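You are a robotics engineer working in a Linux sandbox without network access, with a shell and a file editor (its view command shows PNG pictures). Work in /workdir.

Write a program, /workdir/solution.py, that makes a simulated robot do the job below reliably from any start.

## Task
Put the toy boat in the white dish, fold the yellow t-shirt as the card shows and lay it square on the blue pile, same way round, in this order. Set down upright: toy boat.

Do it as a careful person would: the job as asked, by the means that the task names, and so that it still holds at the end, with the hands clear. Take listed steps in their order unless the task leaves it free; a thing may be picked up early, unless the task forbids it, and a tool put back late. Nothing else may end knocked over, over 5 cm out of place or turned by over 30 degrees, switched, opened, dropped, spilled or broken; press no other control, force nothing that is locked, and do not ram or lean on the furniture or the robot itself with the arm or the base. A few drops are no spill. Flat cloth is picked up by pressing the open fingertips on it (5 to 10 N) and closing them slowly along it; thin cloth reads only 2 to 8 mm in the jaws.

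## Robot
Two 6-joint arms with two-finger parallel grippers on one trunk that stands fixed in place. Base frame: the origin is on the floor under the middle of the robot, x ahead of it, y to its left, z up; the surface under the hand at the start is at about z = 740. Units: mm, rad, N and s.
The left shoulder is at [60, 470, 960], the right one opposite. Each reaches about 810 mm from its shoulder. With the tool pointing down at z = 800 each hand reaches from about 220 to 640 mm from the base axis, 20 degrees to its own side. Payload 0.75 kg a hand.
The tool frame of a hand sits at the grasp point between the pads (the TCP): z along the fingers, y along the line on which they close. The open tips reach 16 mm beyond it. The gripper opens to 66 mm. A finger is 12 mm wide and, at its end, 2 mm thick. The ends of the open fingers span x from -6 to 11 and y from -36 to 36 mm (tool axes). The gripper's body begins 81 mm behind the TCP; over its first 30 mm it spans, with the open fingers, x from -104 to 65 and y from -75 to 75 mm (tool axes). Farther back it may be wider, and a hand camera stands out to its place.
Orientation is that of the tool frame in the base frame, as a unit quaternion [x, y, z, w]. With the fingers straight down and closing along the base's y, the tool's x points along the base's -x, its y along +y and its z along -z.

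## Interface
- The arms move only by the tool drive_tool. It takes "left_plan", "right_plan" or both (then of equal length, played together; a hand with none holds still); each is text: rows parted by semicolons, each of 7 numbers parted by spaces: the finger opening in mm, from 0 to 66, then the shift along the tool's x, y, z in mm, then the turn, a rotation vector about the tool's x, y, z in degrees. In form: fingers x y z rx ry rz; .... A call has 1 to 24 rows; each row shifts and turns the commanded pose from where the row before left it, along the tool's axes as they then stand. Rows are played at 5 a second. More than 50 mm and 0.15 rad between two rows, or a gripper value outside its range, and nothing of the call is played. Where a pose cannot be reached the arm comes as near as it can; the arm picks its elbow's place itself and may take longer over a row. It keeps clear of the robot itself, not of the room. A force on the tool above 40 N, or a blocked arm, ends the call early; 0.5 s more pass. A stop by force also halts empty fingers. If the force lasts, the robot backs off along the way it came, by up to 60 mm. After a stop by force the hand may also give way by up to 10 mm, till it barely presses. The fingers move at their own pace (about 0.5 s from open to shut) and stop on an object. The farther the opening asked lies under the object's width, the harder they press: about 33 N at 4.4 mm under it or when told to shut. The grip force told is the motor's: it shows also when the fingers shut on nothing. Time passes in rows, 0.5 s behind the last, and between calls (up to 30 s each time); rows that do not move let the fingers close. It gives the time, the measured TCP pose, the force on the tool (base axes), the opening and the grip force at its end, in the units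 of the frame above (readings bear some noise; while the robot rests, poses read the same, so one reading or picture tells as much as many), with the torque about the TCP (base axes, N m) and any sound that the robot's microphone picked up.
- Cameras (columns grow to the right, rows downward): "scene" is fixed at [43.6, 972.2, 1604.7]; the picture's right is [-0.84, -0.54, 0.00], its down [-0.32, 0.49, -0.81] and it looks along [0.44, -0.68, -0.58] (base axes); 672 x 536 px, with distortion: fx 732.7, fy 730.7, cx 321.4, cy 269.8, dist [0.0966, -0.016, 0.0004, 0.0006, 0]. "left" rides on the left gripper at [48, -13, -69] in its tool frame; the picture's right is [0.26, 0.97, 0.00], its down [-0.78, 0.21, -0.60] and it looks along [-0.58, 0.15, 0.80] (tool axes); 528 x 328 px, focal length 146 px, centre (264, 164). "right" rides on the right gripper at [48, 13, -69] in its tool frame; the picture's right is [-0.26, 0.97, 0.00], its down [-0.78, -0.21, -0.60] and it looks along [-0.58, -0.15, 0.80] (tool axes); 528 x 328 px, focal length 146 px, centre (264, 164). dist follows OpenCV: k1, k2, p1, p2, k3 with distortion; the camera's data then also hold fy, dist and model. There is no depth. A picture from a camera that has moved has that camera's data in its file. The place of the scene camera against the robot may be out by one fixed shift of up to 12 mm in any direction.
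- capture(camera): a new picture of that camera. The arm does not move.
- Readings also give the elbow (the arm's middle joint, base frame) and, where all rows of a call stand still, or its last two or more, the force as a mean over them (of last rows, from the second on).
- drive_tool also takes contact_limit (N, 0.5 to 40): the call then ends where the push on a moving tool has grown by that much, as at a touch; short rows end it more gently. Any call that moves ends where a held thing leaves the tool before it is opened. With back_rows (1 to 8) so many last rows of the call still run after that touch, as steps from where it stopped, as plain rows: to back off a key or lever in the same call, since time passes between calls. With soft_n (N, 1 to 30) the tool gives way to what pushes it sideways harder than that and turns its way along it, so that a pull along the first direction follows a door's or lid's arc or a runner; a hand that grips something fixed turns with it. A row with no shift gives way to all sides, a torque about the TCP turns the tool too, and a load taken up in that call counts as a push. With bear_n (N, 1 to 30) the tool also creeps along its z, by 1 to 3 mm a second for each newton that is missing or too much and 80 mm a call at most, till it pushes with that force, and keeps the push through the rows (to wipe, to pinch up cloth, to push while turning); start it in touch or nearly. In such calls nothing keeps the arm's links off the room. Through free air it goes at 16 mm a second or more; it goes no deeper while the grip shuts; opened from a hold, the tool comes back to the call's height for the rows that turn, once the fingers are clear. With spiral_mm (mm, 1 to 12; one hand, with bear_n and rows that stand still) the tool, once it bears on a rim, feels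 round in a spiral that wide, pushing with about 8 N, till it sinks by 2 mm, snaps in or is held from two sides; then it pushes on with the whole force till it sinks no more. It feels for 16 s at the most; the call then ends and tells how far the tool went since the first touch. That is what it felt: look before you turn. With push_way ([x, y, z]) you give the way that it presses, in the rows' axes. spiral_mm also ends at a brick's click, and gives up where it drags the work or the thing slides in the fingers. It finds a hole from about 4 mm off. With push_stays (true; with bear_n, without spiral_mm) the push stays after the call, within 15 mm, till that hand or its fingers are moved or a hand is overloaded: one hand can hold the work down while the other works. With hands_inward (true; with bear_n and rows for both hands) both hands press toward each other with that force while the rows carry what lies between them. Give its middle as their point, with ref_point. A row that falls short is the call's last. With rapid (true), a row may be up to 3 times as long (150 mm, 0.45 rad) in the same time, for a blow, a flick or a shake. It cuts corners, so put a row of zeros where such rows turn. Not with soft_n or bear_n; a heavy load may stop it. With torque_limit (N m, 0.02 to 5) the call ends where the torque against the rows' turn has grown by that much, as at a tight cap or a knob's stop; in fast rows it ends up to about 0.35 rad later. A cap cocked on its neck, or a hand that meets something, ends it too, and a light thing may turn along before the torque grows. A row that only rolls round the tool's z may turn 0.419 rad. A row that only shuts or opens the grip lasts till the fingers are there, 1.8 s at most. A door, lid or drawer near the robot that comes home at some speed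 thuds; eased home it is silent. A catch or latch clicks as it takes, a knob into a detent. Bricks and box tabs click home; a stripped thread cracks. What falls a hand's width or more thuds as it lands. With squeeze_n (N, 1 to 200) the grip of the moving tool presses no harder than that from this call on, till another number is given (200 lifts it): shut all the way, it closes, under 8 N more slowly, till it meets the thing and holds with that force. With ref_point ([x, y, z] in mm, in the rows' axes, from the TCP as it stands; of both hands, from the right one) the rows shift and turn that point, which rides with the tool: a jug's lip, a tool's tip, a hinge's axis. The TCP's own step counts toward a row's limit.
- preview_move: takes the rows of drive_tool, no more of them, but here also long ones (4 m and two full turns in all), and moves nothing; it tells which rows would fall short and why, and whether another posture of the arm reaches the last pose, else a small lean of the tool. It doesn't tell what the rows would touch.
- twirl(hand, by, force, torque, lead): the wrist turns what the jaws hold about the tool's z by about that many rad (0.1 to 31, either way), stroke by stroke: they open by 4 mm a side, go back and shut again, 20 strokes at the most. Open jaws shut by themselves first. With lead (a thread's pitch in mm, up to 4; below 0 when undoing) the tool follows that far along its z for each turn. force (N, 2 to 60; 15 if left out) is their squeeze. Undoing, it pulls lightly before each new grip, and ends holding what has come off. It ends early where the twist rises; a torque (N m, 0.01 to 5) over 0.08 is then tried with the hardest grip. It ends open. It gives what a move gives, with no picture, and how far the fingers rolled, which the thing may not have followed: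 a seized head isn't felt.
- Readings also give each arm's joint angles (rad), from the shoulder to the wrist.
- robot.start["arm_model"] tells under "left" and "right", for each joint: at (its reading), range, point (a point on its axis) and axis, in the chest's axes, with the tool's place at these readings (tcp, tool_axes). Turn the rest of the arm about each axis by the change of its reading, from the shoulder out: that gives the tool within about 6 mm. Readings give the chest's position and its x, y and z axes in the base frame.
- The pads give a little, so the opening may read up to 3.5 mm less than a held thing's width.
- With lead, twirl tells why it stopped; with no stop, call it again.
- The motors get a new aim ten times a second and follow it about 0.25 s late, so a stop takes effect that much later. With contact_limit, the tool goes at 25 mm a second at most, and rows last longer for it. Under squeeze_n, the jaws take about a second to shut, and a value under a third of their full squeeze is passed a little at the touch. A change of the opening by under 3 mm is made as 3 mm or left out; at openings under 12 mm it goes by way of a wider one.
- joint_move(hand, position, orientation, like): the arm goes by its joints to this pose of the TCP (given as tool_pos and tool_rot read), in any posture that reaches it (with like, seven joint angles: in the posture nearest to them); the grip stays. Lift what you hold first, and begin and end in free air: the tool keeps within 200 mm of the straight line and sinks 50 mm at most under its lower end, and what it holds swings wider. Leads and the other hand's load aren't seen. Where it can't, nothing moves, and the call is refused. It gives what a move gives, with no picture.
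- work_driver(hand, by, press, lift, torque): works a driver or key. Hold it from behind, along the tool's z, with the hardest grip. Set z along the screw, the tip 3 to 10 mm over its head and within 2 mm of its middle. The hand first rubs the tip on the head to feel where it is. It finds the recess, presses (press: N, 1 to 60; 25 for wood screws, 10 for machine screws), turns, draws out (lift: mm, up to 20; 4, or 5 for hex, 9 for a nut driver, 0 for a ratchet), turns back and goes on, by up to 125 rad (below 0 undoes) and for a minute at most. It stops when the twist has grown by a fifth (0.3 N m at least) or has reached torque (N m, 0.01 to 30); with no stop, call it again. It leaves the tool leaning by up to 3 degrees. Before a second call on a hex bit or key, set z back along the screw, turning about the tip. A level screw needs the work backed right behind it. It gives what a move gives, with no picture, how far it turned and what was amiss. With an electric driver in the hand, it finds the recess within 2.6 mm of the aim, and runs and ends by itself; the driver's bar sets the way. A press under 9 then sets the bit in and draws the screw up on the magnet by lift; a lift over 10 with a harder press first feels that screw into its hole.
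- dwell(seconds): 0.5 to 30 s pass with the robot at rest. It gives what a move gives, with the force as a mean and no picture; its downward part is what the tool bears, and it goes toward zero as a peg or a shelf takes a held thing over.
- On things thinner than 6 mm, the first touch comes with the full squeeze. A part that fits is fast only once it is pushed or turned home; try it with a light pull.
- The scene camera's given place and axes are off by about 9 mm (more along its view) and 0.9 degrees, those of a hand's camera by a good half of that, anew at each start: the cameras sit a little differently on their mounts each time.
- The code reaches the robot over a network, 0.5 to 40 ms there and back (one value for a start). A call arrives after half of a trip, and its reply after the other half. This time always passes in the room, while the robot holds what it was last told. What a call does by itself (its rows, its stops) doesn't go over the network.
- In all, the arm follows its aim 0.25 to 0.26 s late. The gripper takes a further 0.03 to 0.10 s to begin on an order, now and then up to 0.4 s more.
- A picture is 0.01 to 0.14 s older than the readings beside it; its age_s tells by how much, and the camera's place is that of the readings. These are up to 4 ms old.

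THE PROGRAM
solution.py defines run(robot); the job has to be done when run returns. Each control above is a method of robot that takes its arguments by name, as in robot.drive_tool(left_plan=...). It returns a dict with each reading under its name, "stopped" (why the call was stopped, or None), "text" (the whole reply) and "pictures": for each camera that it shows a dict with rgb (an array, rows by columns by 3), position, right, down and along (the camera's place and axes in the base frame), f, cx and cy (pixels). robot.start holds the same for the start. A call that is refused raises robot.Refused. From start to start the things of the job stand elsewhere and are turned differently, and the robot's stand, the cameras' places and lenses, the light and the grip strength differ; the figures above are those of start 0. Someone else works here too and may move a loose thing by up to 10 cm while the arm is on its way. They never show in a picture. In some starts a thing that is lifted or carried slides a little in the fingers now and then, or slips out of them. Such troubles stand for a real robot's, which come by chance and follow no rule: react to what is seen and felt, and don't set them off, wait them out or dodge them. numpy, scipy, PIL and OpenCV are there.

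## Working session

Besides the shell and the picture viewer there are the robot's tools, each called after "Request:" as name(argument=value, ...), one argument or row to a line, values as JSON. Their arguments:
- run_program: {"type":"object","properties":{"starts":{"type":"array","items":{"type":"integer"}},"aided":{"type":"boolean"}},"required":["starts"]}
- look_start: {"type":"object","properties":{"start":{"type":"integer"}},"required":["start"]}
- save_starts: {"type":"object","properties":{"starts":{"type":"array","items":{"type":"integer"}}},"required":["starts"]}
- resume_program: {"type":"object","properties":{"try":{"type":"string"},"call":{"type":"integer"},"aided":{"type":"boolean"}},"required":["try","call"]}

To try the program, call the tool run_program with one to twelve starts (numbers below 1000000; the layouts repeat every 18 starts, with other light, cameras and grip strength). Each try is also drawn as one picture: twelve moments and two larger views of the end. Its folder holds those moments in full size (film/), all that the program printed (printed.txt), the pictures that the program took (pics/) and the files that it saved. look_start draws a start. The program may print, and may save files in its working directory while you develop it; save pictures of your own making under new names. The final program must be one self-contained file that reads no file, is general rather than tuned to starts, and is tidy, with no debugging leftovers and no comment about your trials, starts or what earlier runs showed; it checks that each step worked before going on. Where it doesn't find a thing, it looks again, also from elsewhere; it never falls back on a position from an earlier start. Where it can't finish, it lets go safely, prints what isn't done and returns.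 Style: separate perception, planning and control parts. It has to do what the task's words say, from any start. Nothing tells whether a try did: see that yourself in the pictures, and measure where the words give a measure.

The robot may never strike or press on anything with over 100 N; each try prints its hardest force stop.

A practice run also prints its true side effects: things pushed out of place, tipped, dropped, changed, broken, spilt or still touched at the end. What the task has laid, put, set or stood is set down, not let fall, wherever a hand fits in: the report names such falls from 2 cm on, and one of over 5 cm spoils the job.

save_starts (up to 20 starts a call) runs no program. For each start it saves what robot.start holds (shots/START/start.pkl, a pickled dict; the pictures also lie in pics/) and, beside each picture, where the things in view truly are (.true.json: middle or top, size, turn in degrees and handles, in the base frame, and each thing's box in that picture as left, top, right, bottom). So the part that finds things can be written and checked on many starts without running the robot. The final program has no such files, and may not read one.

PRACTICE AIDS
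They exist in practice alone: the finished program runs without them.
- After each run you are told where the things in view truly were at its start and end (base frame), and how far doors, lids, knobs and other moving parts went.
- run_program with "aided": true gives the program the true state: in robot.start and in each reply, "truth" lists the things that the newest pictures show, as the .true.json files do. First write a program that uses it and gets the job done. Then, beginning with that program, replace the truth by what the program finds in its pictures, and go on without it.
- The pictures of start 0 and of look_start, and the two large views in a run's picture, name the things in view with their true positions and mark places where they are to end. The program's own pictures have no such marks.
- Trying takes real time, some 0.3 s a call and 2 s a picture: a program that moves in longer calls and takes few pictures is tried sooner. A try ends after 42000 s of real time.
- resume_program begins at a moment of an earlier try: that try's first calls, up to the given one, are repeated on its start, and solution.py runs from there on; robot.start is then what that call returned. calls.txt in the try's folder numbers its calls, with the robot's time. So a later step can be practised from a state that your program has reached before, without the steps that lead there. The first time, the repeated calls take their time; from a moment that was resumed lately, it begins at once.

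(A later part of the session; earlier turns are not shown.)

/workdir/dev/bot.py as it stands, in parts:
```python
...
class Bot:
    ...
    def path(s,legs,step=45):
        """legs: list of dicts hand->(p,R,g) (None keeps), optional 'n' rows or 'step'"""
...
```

View /tmp/m.png

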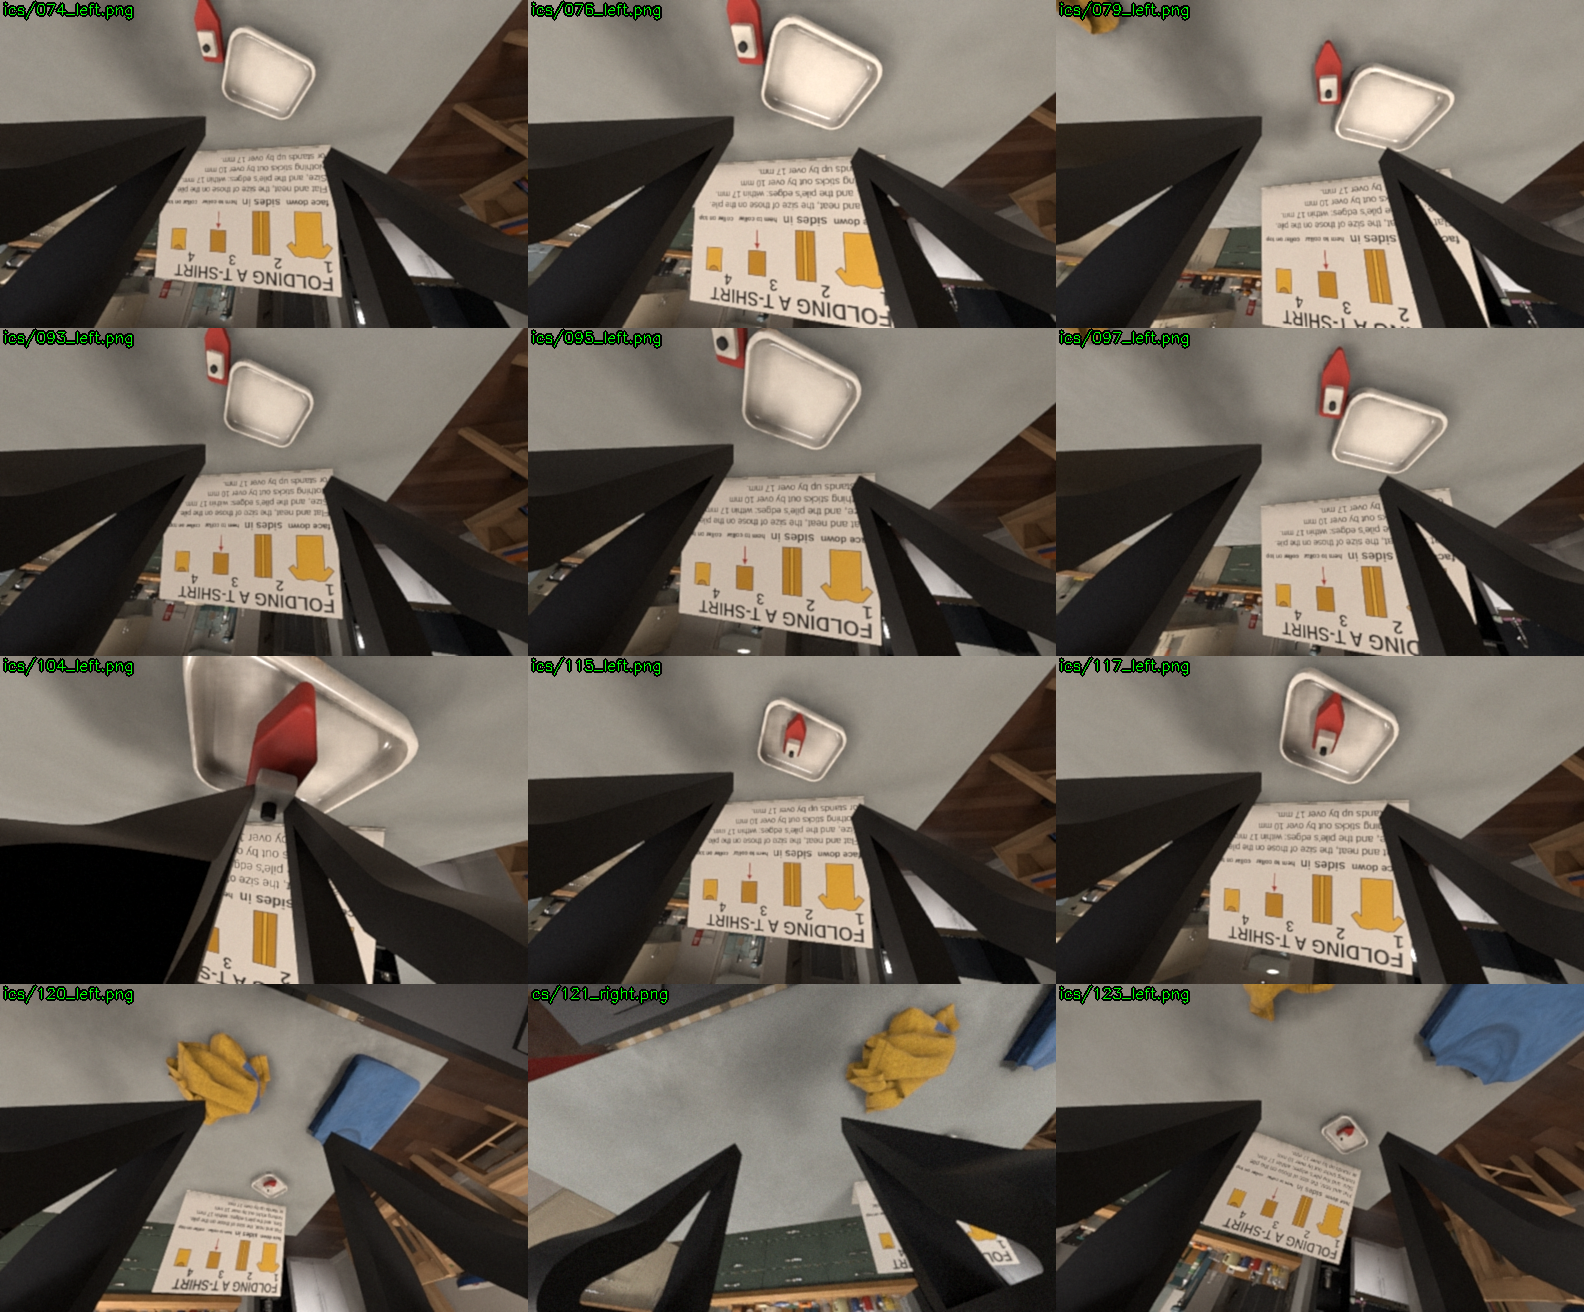

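```bash
cd /workdir; grep -E "^boat|^dish|nudged|^grip|^down|^rim|fold held|hanging|true up|  lay|TEXT|^pile|pushed|\] over|JUDGE" runs/034_start94/out.txt | cut -c1-240; python3 - <<'E'
import json,numpy as np
np.set_printoptions(precision=2,suppress=True,linewidth=200)
for l in open('/workdir/runs/034_start94/calls.log'):
    c=json.loads(l)
    if 270<c['n']<284 and c['name']!='capture':
        r=c['r']; print(c['n'],c['name'],len(c['kw'].get('left_plan','').split(';')),r['time_s'],r['left_tool_pos'],r['left_joint angles'],r['left_opening'],r['right_tool_pos'],r['right_joint angles'][-1],r['right_opening'])
E
```

```text
dish Box(centre=array([648.8, -91.2]), yaw=np.float64(1.2566370614359172), size=array([121.,  96.])) [644.0, -90.0, 751.0]
boat UprightBoat(centre=array([ 479.5, -296.9]), yaw=np.float64(0.8377580409572782), size=array([59.5, 27. ])) [478.0, -294.0, 757.0]
rim 19 [139. 145. 179. 224.]
nudged [579.3 -68.7 752. ] [638.3 -87.9 752. ] [-2.6 10.8 14.1] [-17.7 -11.2   4.8]
dish Box(centre=array([ 682.5, -102.5]), yaw=np.float64(1.1868238913561442), size=array([121.,  96.])) [677.0, -101.0, 751.0]
boat UprightBoat(centre=array([ 478.3, -297.6]), yaw=np.float64(0.8377580409572782), size=array([59.5, 27. ])) [478.0, -294.0, 757.0]
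grip 26.9 [0.  0.1 1.8]
rim 17 [144. 161. 194. 217.]
down 26.9 [3.9 2.2 5.2] [4.2 1.7 2.4]
dish Box(centre=array([ 681.2, -102.5]), yaw=np.float64(1.1868238913561442), size=array([121.,  96.])) [677.0, -100.0, 751.0]
boat UprightBoat(centre=array([ 697.6, -100.2]), yaw=np.float64(0.4188790204786391), size=array([59.5, 27. ])) [689.0, -100.0, 762.0]
dish Box(centre=array([ 682.5, -102.5]), yaw=np.float64(1.1868238913561442), size=array([121.,  96.])) [677.0, -100.0, 751.0]
boat UprightBoat(centre=array([ 698.4, -100.2]), yaw=np.float64(0.4188790204786391), size=array([59.5, 27. ])) [689.0, -100.0, 762.0]
pile Box(centre=array([549.8, 142.8]), yaw=np.float64(-0.7715633425393288), size=array([222. , 190.8])) [553.0, 146.0, 771.0] -135.0
fold held {'left': 8.7, 'right': 7.6}
hanging {'left': 8.5, 'right': 7.6}
TEXT ['left'] ['left hand out of reach, approached as far as the arm can: row 20 (row 20: joint 6 at its end (1 is at the shoulder); short by 7.0 mm and 0.105 rad)']
[282 t=359.1 r=3577] JUDGE 1 inf the cloth slipped or the move was cut short
pile Box(centre=array([548.3, 144. ]), yaw=np.float64(-0.7769209893484395), size=array([218.1, 190. ])) [553.0, 146.0, 771.0] -135.0
dish Box(centre=array([ 682.5, -101.2]), yaw=np.float64(1.1868238913561442), size=array([121.,  96.])) [677.0, -100.0, 751.0]
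boat UprightBoat(centre=array([700. , -99.3]), yaw=np.float64(0.4188790204786391), size=array([59.5, 27. ])) [689.0, -100.0, 762.0]
271 drive_tool 4 333.7 [354.3, -86.5, 758.3] [1.072, 0.946, 0.0, 1.157, 0.073, 0.555, -0.168] 59.8 [435.7, -222.2, 764.9] -1.731 60.5
272 drive_tool 8 335.8 [348.8, -88.5, 758.2] [1.08, 0.948, 0.0, 1.152, 0.079, 0.571, -0.169] 9.0 [434.6, -223.4, 766.1] -1.726 7.8
273 drive_tool 3 337.0 [346.8, -84.6, 772.3] [1.08, 0.915, 0.0, 1.155, 0.068, 0.621, -0.166] 8.7 [430.1, -225.2, 790.2] -1.703 7.6
274 drive_tool 14 340.3 [268.4, -117.6, 1014.2] [1.216, 0.679, 0.0, 0.771, 0.044, 1.22, -0.14] 8.5 [324.1, -269.0, 1042.7] -1.33 7.6
275 drive_tool 24 344.9 [675.9, 84.6, 1048.0] [0.405, 0.836, 0.0, 0.775, 1.138, 0.66, -3.054] 7.4 [590.9, -39.5, 1063.0] -0.005 7.1
276 drive_tool 1 346.6 [677.1, 85.7, 1044.4] [0.403, 0.841, 0.0, 0.773, 1.138, 0.66, -3.054] 7.4 [593.1, -37.9, 1113.7] -0.002 28.3
277 drive_tool 1 347.4 [677.1, 85.7, 1044.4] [0.403, 0.841, 0.0, 0.773, 1.138, 0.66, -3.054] 7.4 [593.1, -37.8, 1113.7] -0.002 28.3
278 joint_move 1 348.1 [677.1, 85.7, 1044.4] [0.403, 0.841, 0.0, 0.773, 1.138, 0.66, -3.054] 7.4 [593.4, -38.2, 1111.1] -0.002 28.3
279 drive_tool 1 350.4 [677.2, 85.8, 1044.3] [0.403, 0.841, 0.0, 0.773, 1.138, 0.66, -3.054] 7.4 [329.2, -362.8, 991.8] 0.096 28.3
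280 drive_tool 24 355.8 [400.9, -74.9, 848.8] [1.016, 0.955, 0.0, 0.777, -0.014, 1.066, -0.019] 6.9 [329.2, -362.9, 991.8] 0.096 28.3
281 drive_tool 2 356.7 [403.4, -52.2, 800.7] [0.997, 1.079, 0.0, 0.667, -0.028, 1.21, -0.035] 6.9 [329.2, -362.9, 991.8] 0.096 28.3
282 drive_tool 5 359.1 [401.5, -48.5, 850.6] [0.997, 0.995, 0.0, 0.663, -0.028, 1.293, -0.037] 28.1 [329.2, -362.9, 991.8] 0.096 28.3
283 drive_tool 1 360.0 [403.1, -51.2, 869.7] [0.997, 0.963, 0.0, 0.665, -0.028, 1.29, -0.037] 28.1 [329.2, -362.9, 991.8] 0.096 28.3
```

```bash
cd /workdir; cat > dev/rs.py <<'E'
"""python3 dev/rs.py RUN… : spreading rounds (after the first attempt if there is one)"""
import sys,glob,cv2,numpy as np,os
rows=[]
for r in sys.argv[1:]:
    first=r.endswith('f'); r=r.rstrip('f')
    fs=sorted(glob.glob(f'/workdir/runs/{r}/m_[0-9]*.png'))
    k=[i for i,f in enumerate(fs) if 'pile' in f or 'package' in f]
    fs=fs[:k[0]] if first and k else fs[k[0]:] if k else fs
    fs=[f for f in fs if any(t in f for t in('tips','hem','flat'))][:10]
    ims=[]
    for f in fs:
        im=cv2.resize(cv2.imread(f)[:,130:620],(196,160),interpolation=cv2.INTER_AREA); cv2.putText(im,r[9:]+' '+os.path.basename(f)[2:-4],(2,10),0,0.38,(0,0,255)); ims.append(im)
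    rows.append(np.hstack(ims+[np.zeros((160,196,3),np.uint8)]*(10-len(ims))))
cv2.imwrite('/tmp/m.png',np.vstack(rows))
E
python3 dev/rs.py 034_start{90,91,93,95,97,98,101,102,104,105,106,104f}; for s in 90 91 93 95 97 98 101 102 104 105 106; do grep -A3 "^Folding the shirt again" runs/034_start$s/out.txt | grep shut | cut -c1-140; done
```

```text
  shut 1.5 ('left', 5.4, 6.6, array([464., 132., 782.]), array([ 1.1, -1.2,  2.6]), -79, 0) 
  shut 1.5 ('left', 6.2, 3.8, array([412., 180., 782.]), array([ 0. , -2.3,  2.5]), -95, 0) 
  shut 1.6 ('left', 2.6, 5.4, array([396., 188., 782.]), array([-2.5, -2.6,  1.5]), -92, 0) 
  shut 1.5 ('left', 0.0, 1.0, array([416., 180., 782.]), array([-2.4, -1. ,  2.1]), -93, 0) 
  shut 2.5 ('left', 2.3, 32.7, array([405. , 180.6, 782. ]), array([-3.5, -5.2,  3. ]), -65, 0) FIRM
  shut 1.5 ('left', 4.9, 12.0, array([426., 198., 782.]), array([-1.9,  1.9,  7.3]), -108, 0) 
  shut 1.5 ('left', 2.4, 15.0, array([436., 174., 782.]), array([-1.5, -1.4,  5.1]), -101, 0) 
  shut 1.5 ('left', 3.5, 10.6, array([420., 180., 782.]), array([-0.7, -3.2,  2.1]), -91, 0) 
  shut 2.1 ('left', 3.1, 25.2, array([398., 174., 782.]), array([-2. , -0.9,  3.6]), -85, 0) 
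  shut 1.5 ('left', 0.0, 25.3, array([456., 108., 782.]), array([-2.9, -1.7,  2.8]), -87, 0) 
  shut 7.1 ('left', 4.8, 6.2, array([445. , 107.3, 782. ]), array([-4.5, -5. ,  3.7]), -58, 0) FIRM
  shut 1.5 ('left', 0.0, 0.8, array([408., 202., 782.]), array([-1.2,  0.2,  3.5]), -104, 0) 
  shut 4.6 ('left', 3.1, 32.7, array([397.3, 204.7, 782. ]), array([-1.4, -0.9,  4.3]), -76, 0) FIRM
  shut 1.5 ('left', 2.6, 20.6, array([432., 154., 782.]), array([-0.5, -0.4,  4.3]), -85, 0) 
```

View /tmp/m.png

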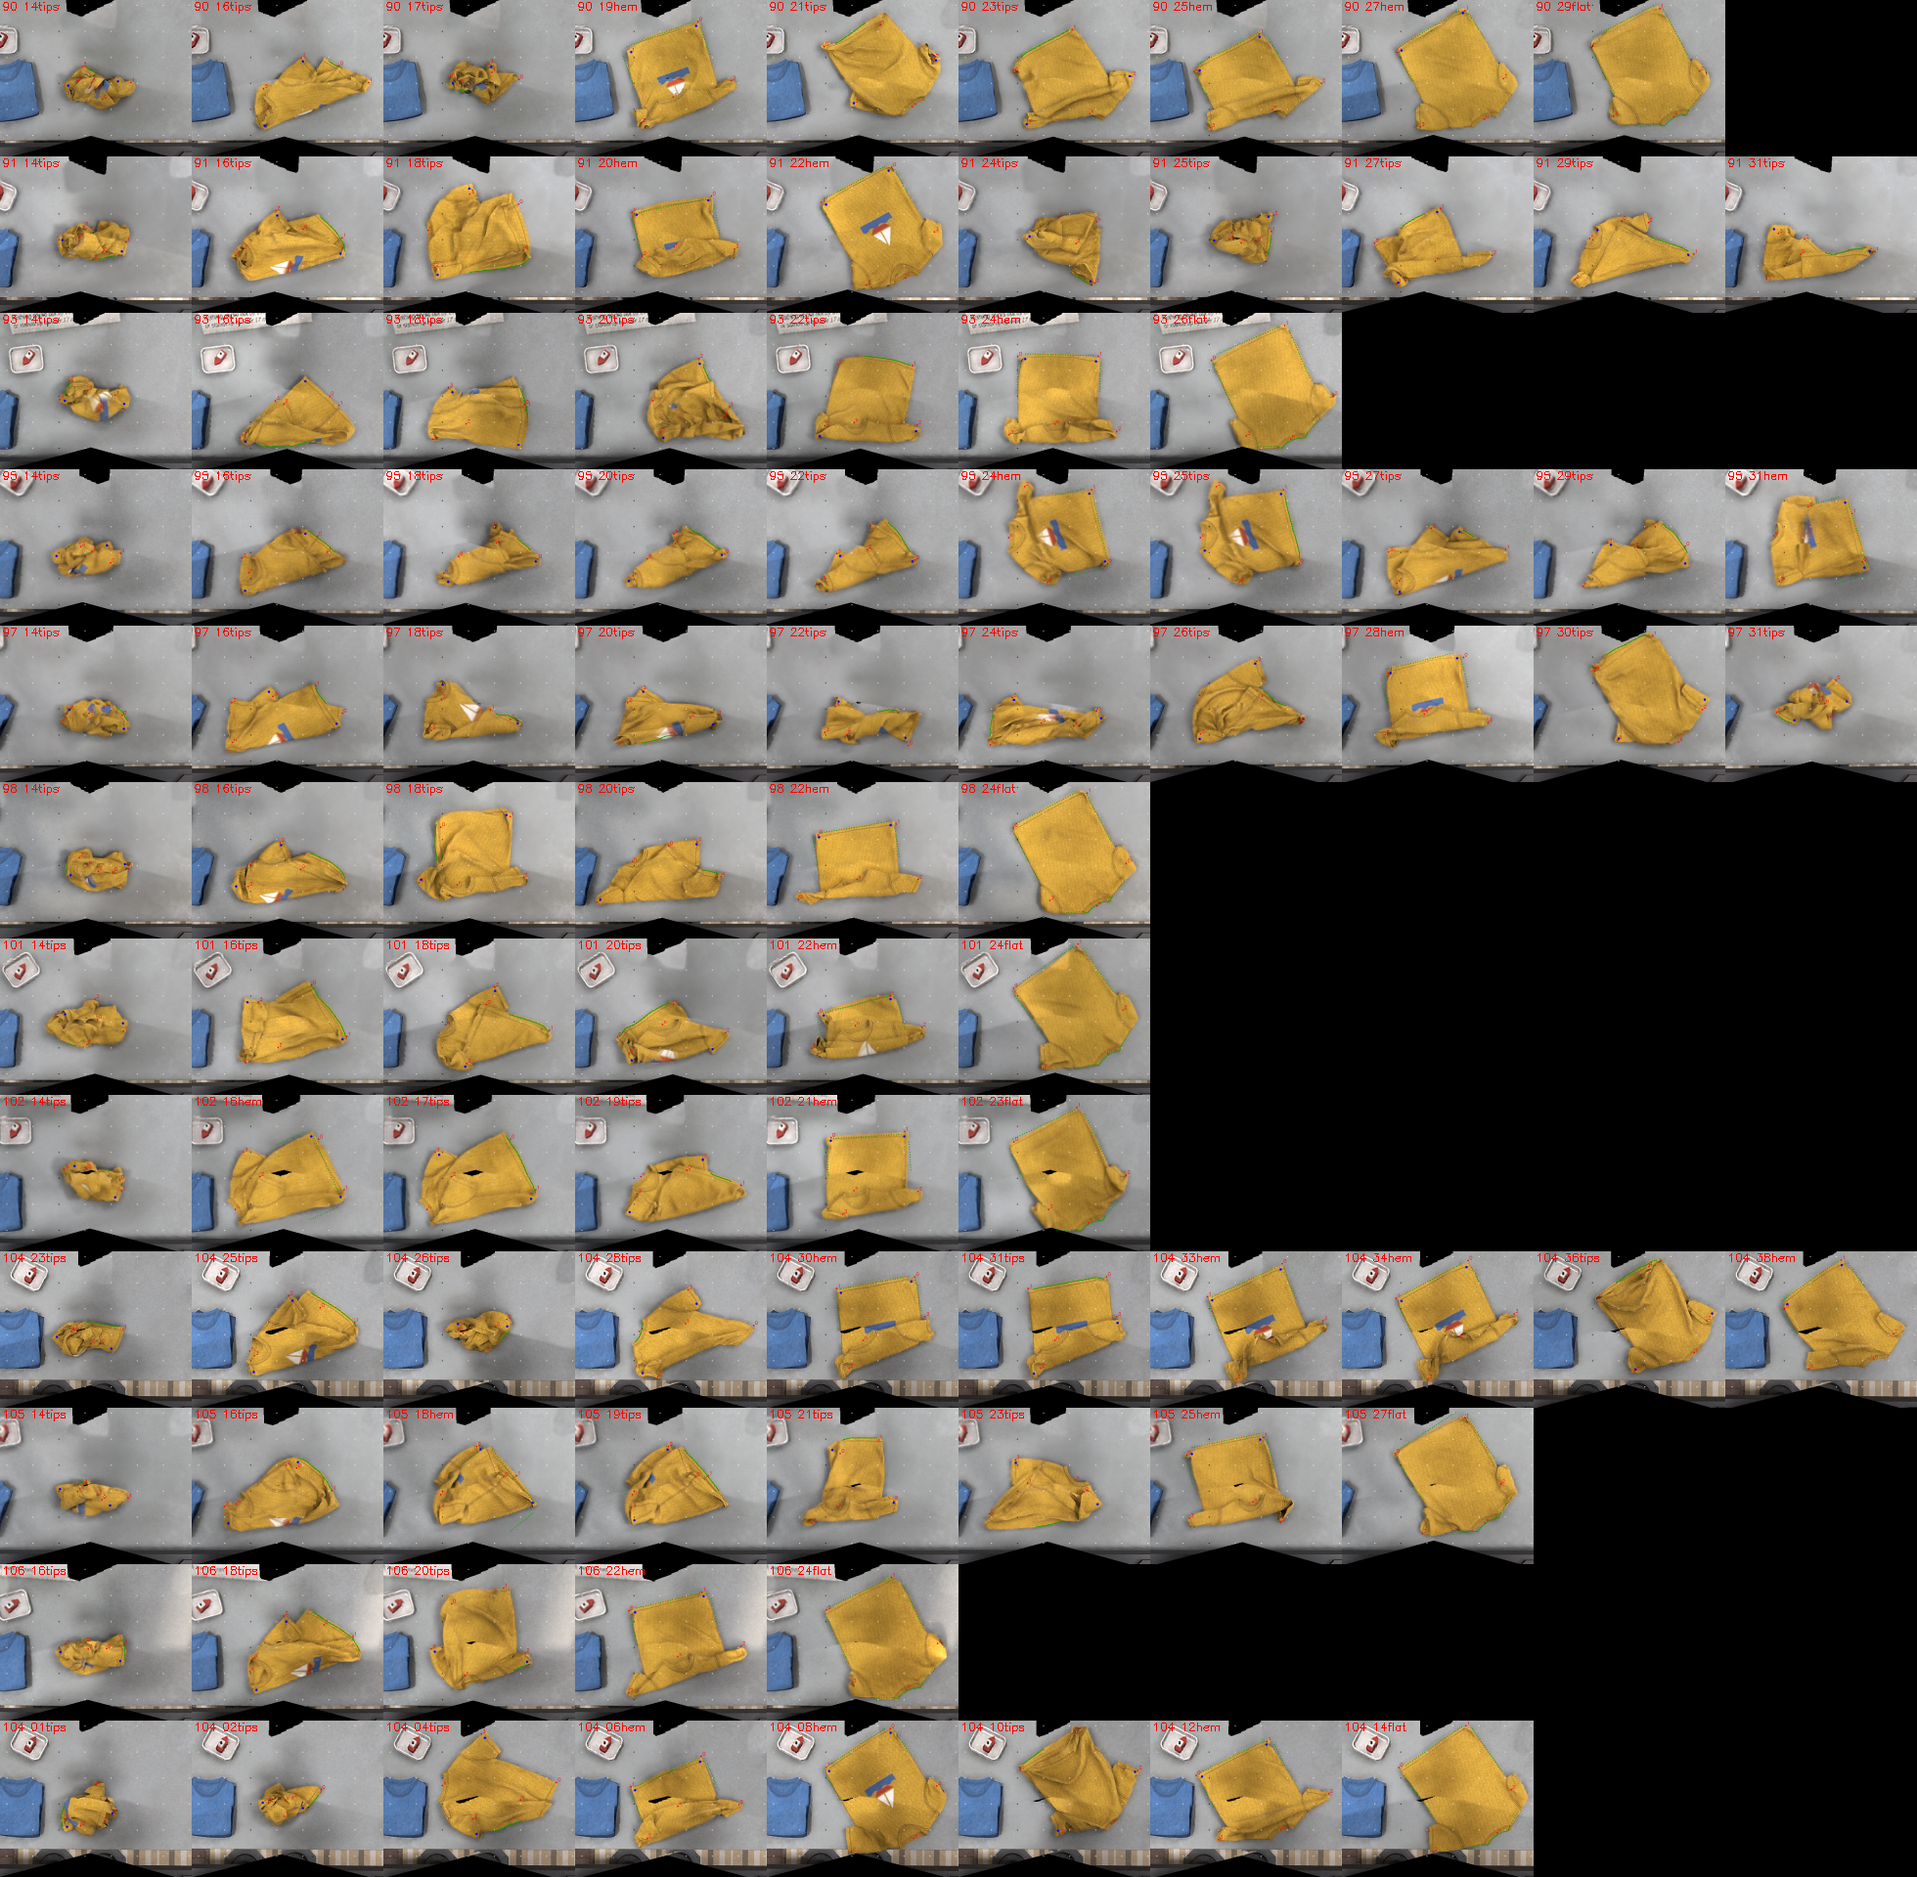

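```bash
cd /workdir/dev; wc -l src/*; cat src/p00_head.py src/p10_kin.py src/p20_control.py
```

```text
    34 src/p00_head.py
   226 src/p10_kin.py
   157 src/p20_control.py
   118 src/p30_calib.py
   119 src/p40_see.py
   216 src/p45_find.py
   207 src/p47_shirt.py
   228 src/p50_plan.py
   251 src/p55_clothplan.py
   215 src/p60_job.py
   161 src/p70_cloth.py
   139 src/p75_spread.py
   123 src/p80_fold.py
   186 src/p85_stack.py
  2380 total
"""Put the toy boat in the dish, then fold the yellow t-shirt and lay it on the blue pile.

Parts: geometry and kinematics, control, perception, planning, and the job's steps.
Lengths are in mm, angles in rad, positions in the robot's base frame.
"""
import itertools
from collections import namedtuple

import cv2
import numpy as np
from scipy import ndimage
from scipy.optimize import least_squares
from scipy.spatial import cKDTree
from scipy.spatial.transform import Rotation

class DBG: pass  #DBG
HANDS = ("left", "right")
TABLE_Z = 740.0
PILE_TOP = TABLE_Z + 42
UP = np.array([0.0, 0.0, 1.0])


class Trouble(Exception):
    """A step of the job could not be done."""


class Mishap(Trouble):
    """Something did not go as a step expected; things have to be looked at afresh."""


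class OutOfReach(Mishap):
    """A planned move leads where an arm cannot go."""


# ======================================================================================
# Geometry and kinematics
# ======================================================================================

SHOULDER = {"left": np.array([60.0, 470.0, 960.0]), "right": np.array([60.0, -470.0, 960.0])}
MIRROR = {"left": -1.0, "right": 1.0}
UPPER_ARM = np.array([60.0, 0.0, 300.0])
UPPER_ARM_LOWEST = 1.385
FOREARM = 300.0
WRIST_TO_TCP, WRIST_SPAN = 199.7, 590.0
TCP_TO_TIP, TIP_TO_BODY = 16.0, 97.0
TRUNK_FACE, TRUNK_TOP = 170.0, 865.0
JOINT_LOW = np.array([-3.05, -1.81, 0.2, -3.05, -1.83, -3.05])
JOINT_HIGH = np.array([3.05, 1.22, 3.10, 3.05, 2.19, 3.05])

Pose = namedtuple("Pose", "p R")


def other(hand):
    return "left" if hand == "right" else "right"


def norm(v):
    return np.linalg.norm(v, axis=-1)


def unit(v):
    v = np.asarray(v, float)
    return v / np.maximum(norm(v), 1e-9)[..., None]


def wrap(angle):
    return (angle + np.pi) % (2 * np.pi) - np.pi


def heading(v):
    return np.arctan2(v[1], v[0])


def direction(angle):
    return np.array([np.cos(angle), np.sin(angle)])


def left_of(v):
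    return np.array([-v[1], v[0]])


def at_height(xy, z):
    xy = np.asarray(xy, float)[..., :2]
    return np.concatenate([xy, np.full(xy.shape[:-1] + (1,), z)], axis=-1)


def rot_y(angle):
    c, s = np.cos(angle), np.sin(angle)
    return np.array([[c, 0, s], [0, 1, 0], [-s, 0, c]])


def rot_z(angle):
    c, s = np.cos(angle), np.sin(angle)
    return np.array([[c, -s, 0], [s, c, 0], [0, 0, 1]])


def turned(points, angle):
    return np.asarray(points, float) @ rot_z(angle)[:2, :2].T


def from_rotvec(vector):
    return Rotation.from_rotvec(vector).as_matrix()


def to_rotvec(matrix):
    return Rotation.from_matrix(matrix).as_rotvec()


def moved(pose, shift):
    return Pose(pose.p + shift, pose.R)


def blend(a, b, t):
    return Pose(a.p + (b.p - a.p) * t, a.R @ from_rotvec(to_rotvec(a.R.T @ b.R) * t))


def tool_axes(yaw, lean=0.0, toward=None):
    """Fingers down and closing across `yaw`, then leaned to point toward an azimuth."""
    toward = yaw if toward is None else toward
    axis = np.array([np.sin(toward), -np.cos(toward), 0.0])
    return from_rotvec(axis * lean) @ rot_z(yaw) @ np.diag([-1.0, 1.0, -1.0])


def tip_pose(tip, axes):
    """The tool pose that has the middle between the fingertips at `tip`."""
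    return Pose(np.asarray(tip, float) - axes[:, 2] * TCP_TO_TIP, axes)


def tip_of(pose):
    return pose.p + pose.R[:, 2] * TCP_TO_TIP


def forward(hand, q):
    sign = MIRROR[hand]
    upper = rot_z(sign * q[0]) @ rot_y(q[1])
    fore = upper @ rot_y(q[2])
    axes = fore @ rot_z(sign * q[3]) @ rot_y(q[4]) @ rot_z(sign * q[5])
    wrist = SHOULDER[hand] + upper @ UPPER_ARM + fore[:, 2] * FOREARM
    return Pose(wrist + axes[:, 2] * WRIST_TO_TCP, axes)


def inverse(hand, pose):
    """Joint angles with the elbow up and the wrist bent down; None when out of reach."""
    sign, upper = MIRROR[hand], norm(UPPER_ARM)
    crank = np.arctan2(UPPER_ARM[0], UPPER_ARM[2])
    wrist = pose.p - pose.R[:, 2] * WRIST_TO_TCP - SHOULDER[hand]
    span = norm(wrist)
    if not 60 < span < upper + FOREARM:
        return None
    swing = heading(wrist)
    rise = np.arccos((upper ** 2 + span ** 2 - FOREARM ** 2) / (2 * upper * span))
    shoulder = np.arctan2(norm(wrist[:2]), wrist[2]) - rise - crank
    elbow = np.arccos((span ** 2 - upper ** 2 - FOREARM ** 2) / (2 * upper * FOREARM)) + crank
    rest = (rot_z(swing) @ rot_y(shoulder + elbow)).T @ pose.R
    return np.array([sign * swing, shoulder, elbow, sign * np.arctan2(rest[1, 2], rest[0, 2]),
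                     np.arccos(np.clip(rest[2, 2], -1, 1)), sign * np.arctan2(rest[2, 1], -rest[2, 0])])


def within_span(hand, pose):
    """Whether shoulder and elbow bring the wrist to this pose with a margin."""
    wrist = pose.p - pose.R[:, 2] * WRIST_TO_TCP - SHOULDER[hand]
    lowest_elbow = np.array([np.sin(UPPER_ARM_LOWEST), np.cos(UPPER_ARM_LOWEST)]) * norm(UPPER_ARM)
    in_plane = np.array([norm(wrist[:2]), wrist[2]])
    return 60 < norm(wrist) < WRIST_SPAN and (in_plane[1] > lowest_elbow[1] or norm(in_plane - lowest_elbow) < FOREARM)


def clear_of_trunk(pose):
    """Whether the gripper stays off the robot's trunk, a low slab behind the table's edge."""
    tip = tip_of(pose)
    body = tip - pose.R[:, 2] * TIP_TO_BODY
    return tip[2] > TRUNK_TOP or (tip[0] > 205 and body[0] > 268 - 0.3 * (tip[2] - TABLE_Z))


def reachable(hand, pose):
    """Whether the arm takes this pose inside its limits and away from singular postures."""
    if not (within_span(hand, pose) and clear_of_trunk(pose)):
        return False
    q = inverse(hand, pose)
    return bool(np.all(q > JOINT_LOW + 0.1) and np.all(q < JOINT_HIGH - 0.02)
                and 0.2 < q[4] < 2.07 and abs(q[3]) < 1.9 and abs(q[5]) < 2.9)


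def points_in(boxes):
    return np.array([point for box in boxes for point in itertools.product(*np.linspace(*box, 4).T)])


# Corners of boxes in the tool's axes: round the gripper's body, its fingers, their tips, its camera and the wrist.
GRIPPER_BOXES = np.array([[[-104, -75, -135], [65, 75, -81]], [[-15, -50, -81], [15, 50, -20]],
                          [[-8, -30, -20], [11, 30, 16]], [[28, -34, -95], [62, 34, -60]],
                          [[-50, -50, -250], [50, 50, -135]]], float)
GRIPPER_POINTS = points_in(GRIPPER_BOXES)
# More closely, the body is a cross of the fingers' rail and a bracket.
BODY_POINTS = points_in([[[-40, -75, -135], [40, 75, -81]], [[-104, -34, -135], [65, 34, -81]], *GRIPPER_BOXES[3:]])


def body_points(pose):
    """Points all over the gripper behind its fingers."""
    return pose.p + BODY_POINTS @ pose.R.T


def hand_gap(a, b):
    """About how much room is left between two grippers at these poses."""
    def gap(one, two):
        points = (one.p + GRIPPER_POINTS @ one.R.T - two.p) @ two.R
        beyond = np.maximum(GRIPPER_BOXES[:, 0] - points[:, None], points[:, None] - GRIPPER_BOXES[:, 1])
        return (norm(np.maximum(beyond, 0)) + np.minimum(beyond.max(axis=-1), 0)).min()

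    return 200.0 if norm(a.p - b.p) > 520 else min(gap(a, b), gap(b, a))


def azimuth(hand, point):
    return heading(np.asarray(point)[:2] - SHOULDER[hand][:2])


def nearest_hand(point):
    return min(HANDS, key=lambda hand: norm(point[:2] - SHOULDER[hand][:2]))


def leaned(pose, angle, toward):
    """The pose turned about its fingertips, so that it points more toward an azimuth."""
    return tip_pose(tip_of(pose), from_rotvec(np.array([np.sin(toward), -np.cos(toward), 0.0]) * angle) @ pose.R)


def yaw_of(axes):
    """The tool's yaw, once its lean is taken out."""
    upright = from_rotvec(unit(np.cross(axes[:, 2], -UP)) * np.arccos(np.clip(-axes[2, 2], -1, 1))) @ axes
    return heading(-upright[:, 0])


def made_reachable(hand, pose):
    """The pose with as little lean added or taken away as lets the arm reach it; None if none does."""
    if reachable(hand, pose):
        return pose
    tip = tip_of(pose)
    for share in (0.0, 0.5, 1.0):
        start = tip_pose(tip, blend(pose, Pose(tip, tool_axes(yaw_of(pose.R))), share).R)
        straight_wrist = within_span(hand, start) and inverse(hand, start)[4] < 1.2
        for sign, angle in itertools.product((-1, 1) if straight_wrist else (1, -1), np.arange(0.0, 1.7, 0.02)):
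            trial = leaned(start, sign * angle, azimuth(hand, tip))
            for _ in range(20):
                trial = trial if clear_of_trunk(trial) else leaned(trial, 0.04, np.pi)
            if reachable(hand, trial):
                return trial
    return None


def kept_apart(poses, movable, gap):
    """Both hands' poses, the movable ones turned about their fingertips until the gap is kept; or None."""
    poses = dict(poses)
    turns = [from_rotvec(0.05 * unit(axis)) for axis in itertools.product((-1, 0, 1), (-1, 0, 1), (0,)) if any(axis)]
    for _ in range(25):
        if hand_gap(*poses.values()) >= gap:
            return poses
        for hand in movable:
            trials = [tip_pose(tip_of(poses[hand]), turn @ poses[hand].R) for turn in turns + [rot_z(0.1), rot_z(-0.1)]]
            trials = [trial for trial in trials if reachable(hand, trial) and body_points(trial)[:, 2].min() > TABLE_Z + 8]
            poses[hand] = max(trials, key=lambda trial: hand_gap(trial, poses[other(hand)]), default=poses[hand])
    return None


# ======================================================================================
# Control
# ======================================================================================

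OPEN, SHUT = 66.0, 0.0
ROWS_PER_CALL = 24
ROW_SHIFT, ROW_TURN = 46.0, 0.135
HAND_GAP = 14.0

Leg = namedtuple("Leg", "poses grips step rows", defaults=({}, {}, 44.0, 1))


class Arms:
    """Moves both hands to true poses.

    The robot takes steps relative to its last command, so that command is tracked here.
    `offset` holds the calibrated errors of the joint readings, `push` what is added to
    the commanded joints to overcome their friction. After a stop a hand is `adrift`: its
    command is known only roughly until it is anchored again.
    """

    def __init__(self, robot):
        self.robot = robot
        self.offset = {hand: np.zeros(6) for hand in HANDS}
        self.push = {hand: np.zeros(6) for hand in HANDS}
        self.grip = {hand: OPEN for hand in HANDS}
        self.read, self.opening, self.force = {}, {}, {}
        self.adrift = set(HANDS)
        self._note(robot.start)
        self.command = dict(self.read)
        self.goal = dict(self.read)

    def _note(self, reply):
        self.time = reply["time_s"]
        for hand in HANDS:
            axes = Rotation.from_quat(reply[hand + "_tool_rot"]).as_matrix()
            self.read[hand] = Pose(np.array(reply[hand + "_tool_pos"], float), axes)
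            self.opening[hand] = reply[hand + "_opening"]
            self.force[hand] = np.array(reply[hand + "_wrist_force"], float)

    def _shifted(self, hand, pose, change):
        q = inverse(hand, pose)
        return pose if q is None else forward(hand, q + change)

    def pose(self, hand):
        """Where the tool truly is."""
        return self._shifted(hand, self.read[hand], self.offset[hand])

    def tip(self, hand):
        return tip_of(self.pose(hand))

    def set_offsets(self, offset):
        self.offset = offset
        self.goal = {hand: self._shifted(hand, self.command[hand], offset[hand] - self.push[hand])
                     for hand in HANDS}

    def _row(self, hand, pose, grip):
        last = self.command[hand]
        aim = self._shifted(hand, pose, self.push[hand] - self.offset[hand])
        shift = np.round(last.R.T @ (aim.p - last.p), 2)
        turn = np.round(np.degrees(to_rotvec(last.R.T @ aim.R)), 3)
        self.command[hand] = Pose(last.p + last.R @ shift, last.R @ from_rotvec(np.radians(turn)))
        return "%.1f %.2f %.2f %.2f %.3f %.3f %.3f" % (grip, *shift, *turn)

    @staticmethod
    def _count_rows(starts, ends, step, turn):
        return int(np.ceil(max([max(norm(ends[h].p - starts[h].p) / step,
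                                    norm(to_rotvec(starts[h].R.T @ ends[h].R)) / turn) for h in ends] + [1])))

    def _feasible(self, poses, others):
        """The poses, leaned as far as the arms' reach and the other hand demand."""
        fixed = {hand: made_reachable(hand, pose) for hand, pose in poses.items()}
        if any(pose is None for pose in fixed.values()):
            print('UNREACHABLE', {h: (tip_of(p), p.R[:, 2]) for h, p in poses.items() if fixed[h] is None})  #DBG
            raise OutOfReach("a move would leave the arms' reach")
        fixed = kept_apart({**others, **fixed}, poses, min(hand_gap(*others.values()), HAND_GAP))
        if fixed is None:
            print('HANDS MEET', {h: tip_of(p) for h, p in poses.items()})  #DBG
            raise OutOfReach("a move would make the hands meet")
        return {hand: fixed[hand] for hand in poses}

    def _interpolate(self, legs, rapid):
        """One (poses, grips) pair for each row; every pose is one that the arm can reach."""
        rows, poses, grips = [], dict(self.goal), dict(self.grip)
        most_shift, most_turn = np.array([ROW_SHIFT, ROW_TURN]) * (3 if rapid else 1)
        for leg in legs:
            starts, ends, grips = dict(poses), self._feasible(leg.poses, poses), {**grips, **leg.grips}
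            count = max(leg.rows, self._count_rows(starts, ends, leg.step, 0.9 * most_turn))
            for t in np.arange(1, count + 1) / count:
                stop = self._feasible({hand: blend(starts[hand], ends[hand], t) for hand in ends}, poses)
                pieces = self._count_rows(poses, stop, most_shift, most_turn)
                rows += [({**poses, **{hand: blend(poses[hand], stop[hand], part) for hand in stop}}, grips)
                         for part in np.arange(1, pieces + 1) / pieces]
                poses = rows[-1][0]
        return rows

    def move(self, *legs, **options):
        """Plays the legs one after the other; False if the robot stopped or fell short on the way."""
        hands = [h for h in HANDS if any(h in leg.poses or h in leg.grips for leg in legs)]
        if any(leg.step > ROW_SHIFT for leg in legs):
            options["rapid"] = True
        rows = self._interpolate(legs, "rapid" in options)
        for first in range(0, len(rows), ROWS_PER_CALL):
            part = rows[first:first + ROWS_PER_CALL]
            plans = {hand + "_plan": ";".join(self._row(hand, poses[hand], grips[hand]) for poses, grips in part)
                     for hand in hands}
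            reply = self.robot.drive_tool(**plans, **options)
            self._note(reply)
            self.goal, self.grip = part[-1]
            short = [hand for hand in hands if hand + " hand out of reach" in reply["text"]]
            self.adrift.update(short)
            if 'out of reach' in reply['text']: print('TEXT', short, [l for l in reply['text'].split('\n') if 'out of reach' in l])  #DBG
            if reply["stopped"] or any(norm(self.tip(hand) - tip_of(self.goal[hand])) > 30 for hand in short):
                for hand in hands:
                    self._restart_from_reading(hand)
                return False
        return True

    def _restart_from_reading(self, hand):
        self.adrift.add(hand)
        self.command[hand] = self.read[hand]
        self.goal[hand] = self.pose(hand)
        self.push[hand] = np.zeros(6)

    def book_creep(self, hand):
        """Takes the level way that a pressing move has crept into the tracked command."""
        crept = at_height(self.tip(hand) - tip_of(self.goal[hand]), 0)
        self.goal[hand], self.command[hand] = moved(self.goal[hand], crept), moved(self.command[hand], crept)
        self.adrift.add(hand)

    def go(self, poses, step=44.0):
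        """A straight move that ends at rest."""
        return self.move(Leg(poses, step=step), Leg())

    def anchor(self, hand, pose):
        """A move in free air to an absolute pose, which makes the tracked command exact."""
        aim = self._shifted(hand, pose, -self.offset[hand])
        self._note(self.robot.joint_move(hand=hand, position=aim.p.tolist(),
                                         orientation=Rotation.from_matrix(aim.R).as_quat().tolist()))
        self.command[hand], self.goal[hand], self.push[hand] = aim, pose, np.zeros(6)
        self.adrift.discard(hand)

    def settle(self, hands, tolerance=2.0, tries=3):
        """Works off what friction leaves between the goal and the true fingertips."""
        for _ in range(tries):
            off = [h for h in hands if norm(self.tip(h) - tip_of(self.goal[h])) > tolerance]
            if not off:
                return
            for hand in off:
                error = inverse(hand, self.goal[hand]) - inverse(hand, self.pose(hand))
                self.push[hand] = np.clip(self.push[hand] + error, -0.035, 0.035)
            self.move(Leg({hand: self.goal[hand] for hand in off}))

    def capture(self, hand):
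        return Shot(hand, self.robot.capture(camera=hand)["pictures"][hand], self.read[hand], self.opening[hand])
```

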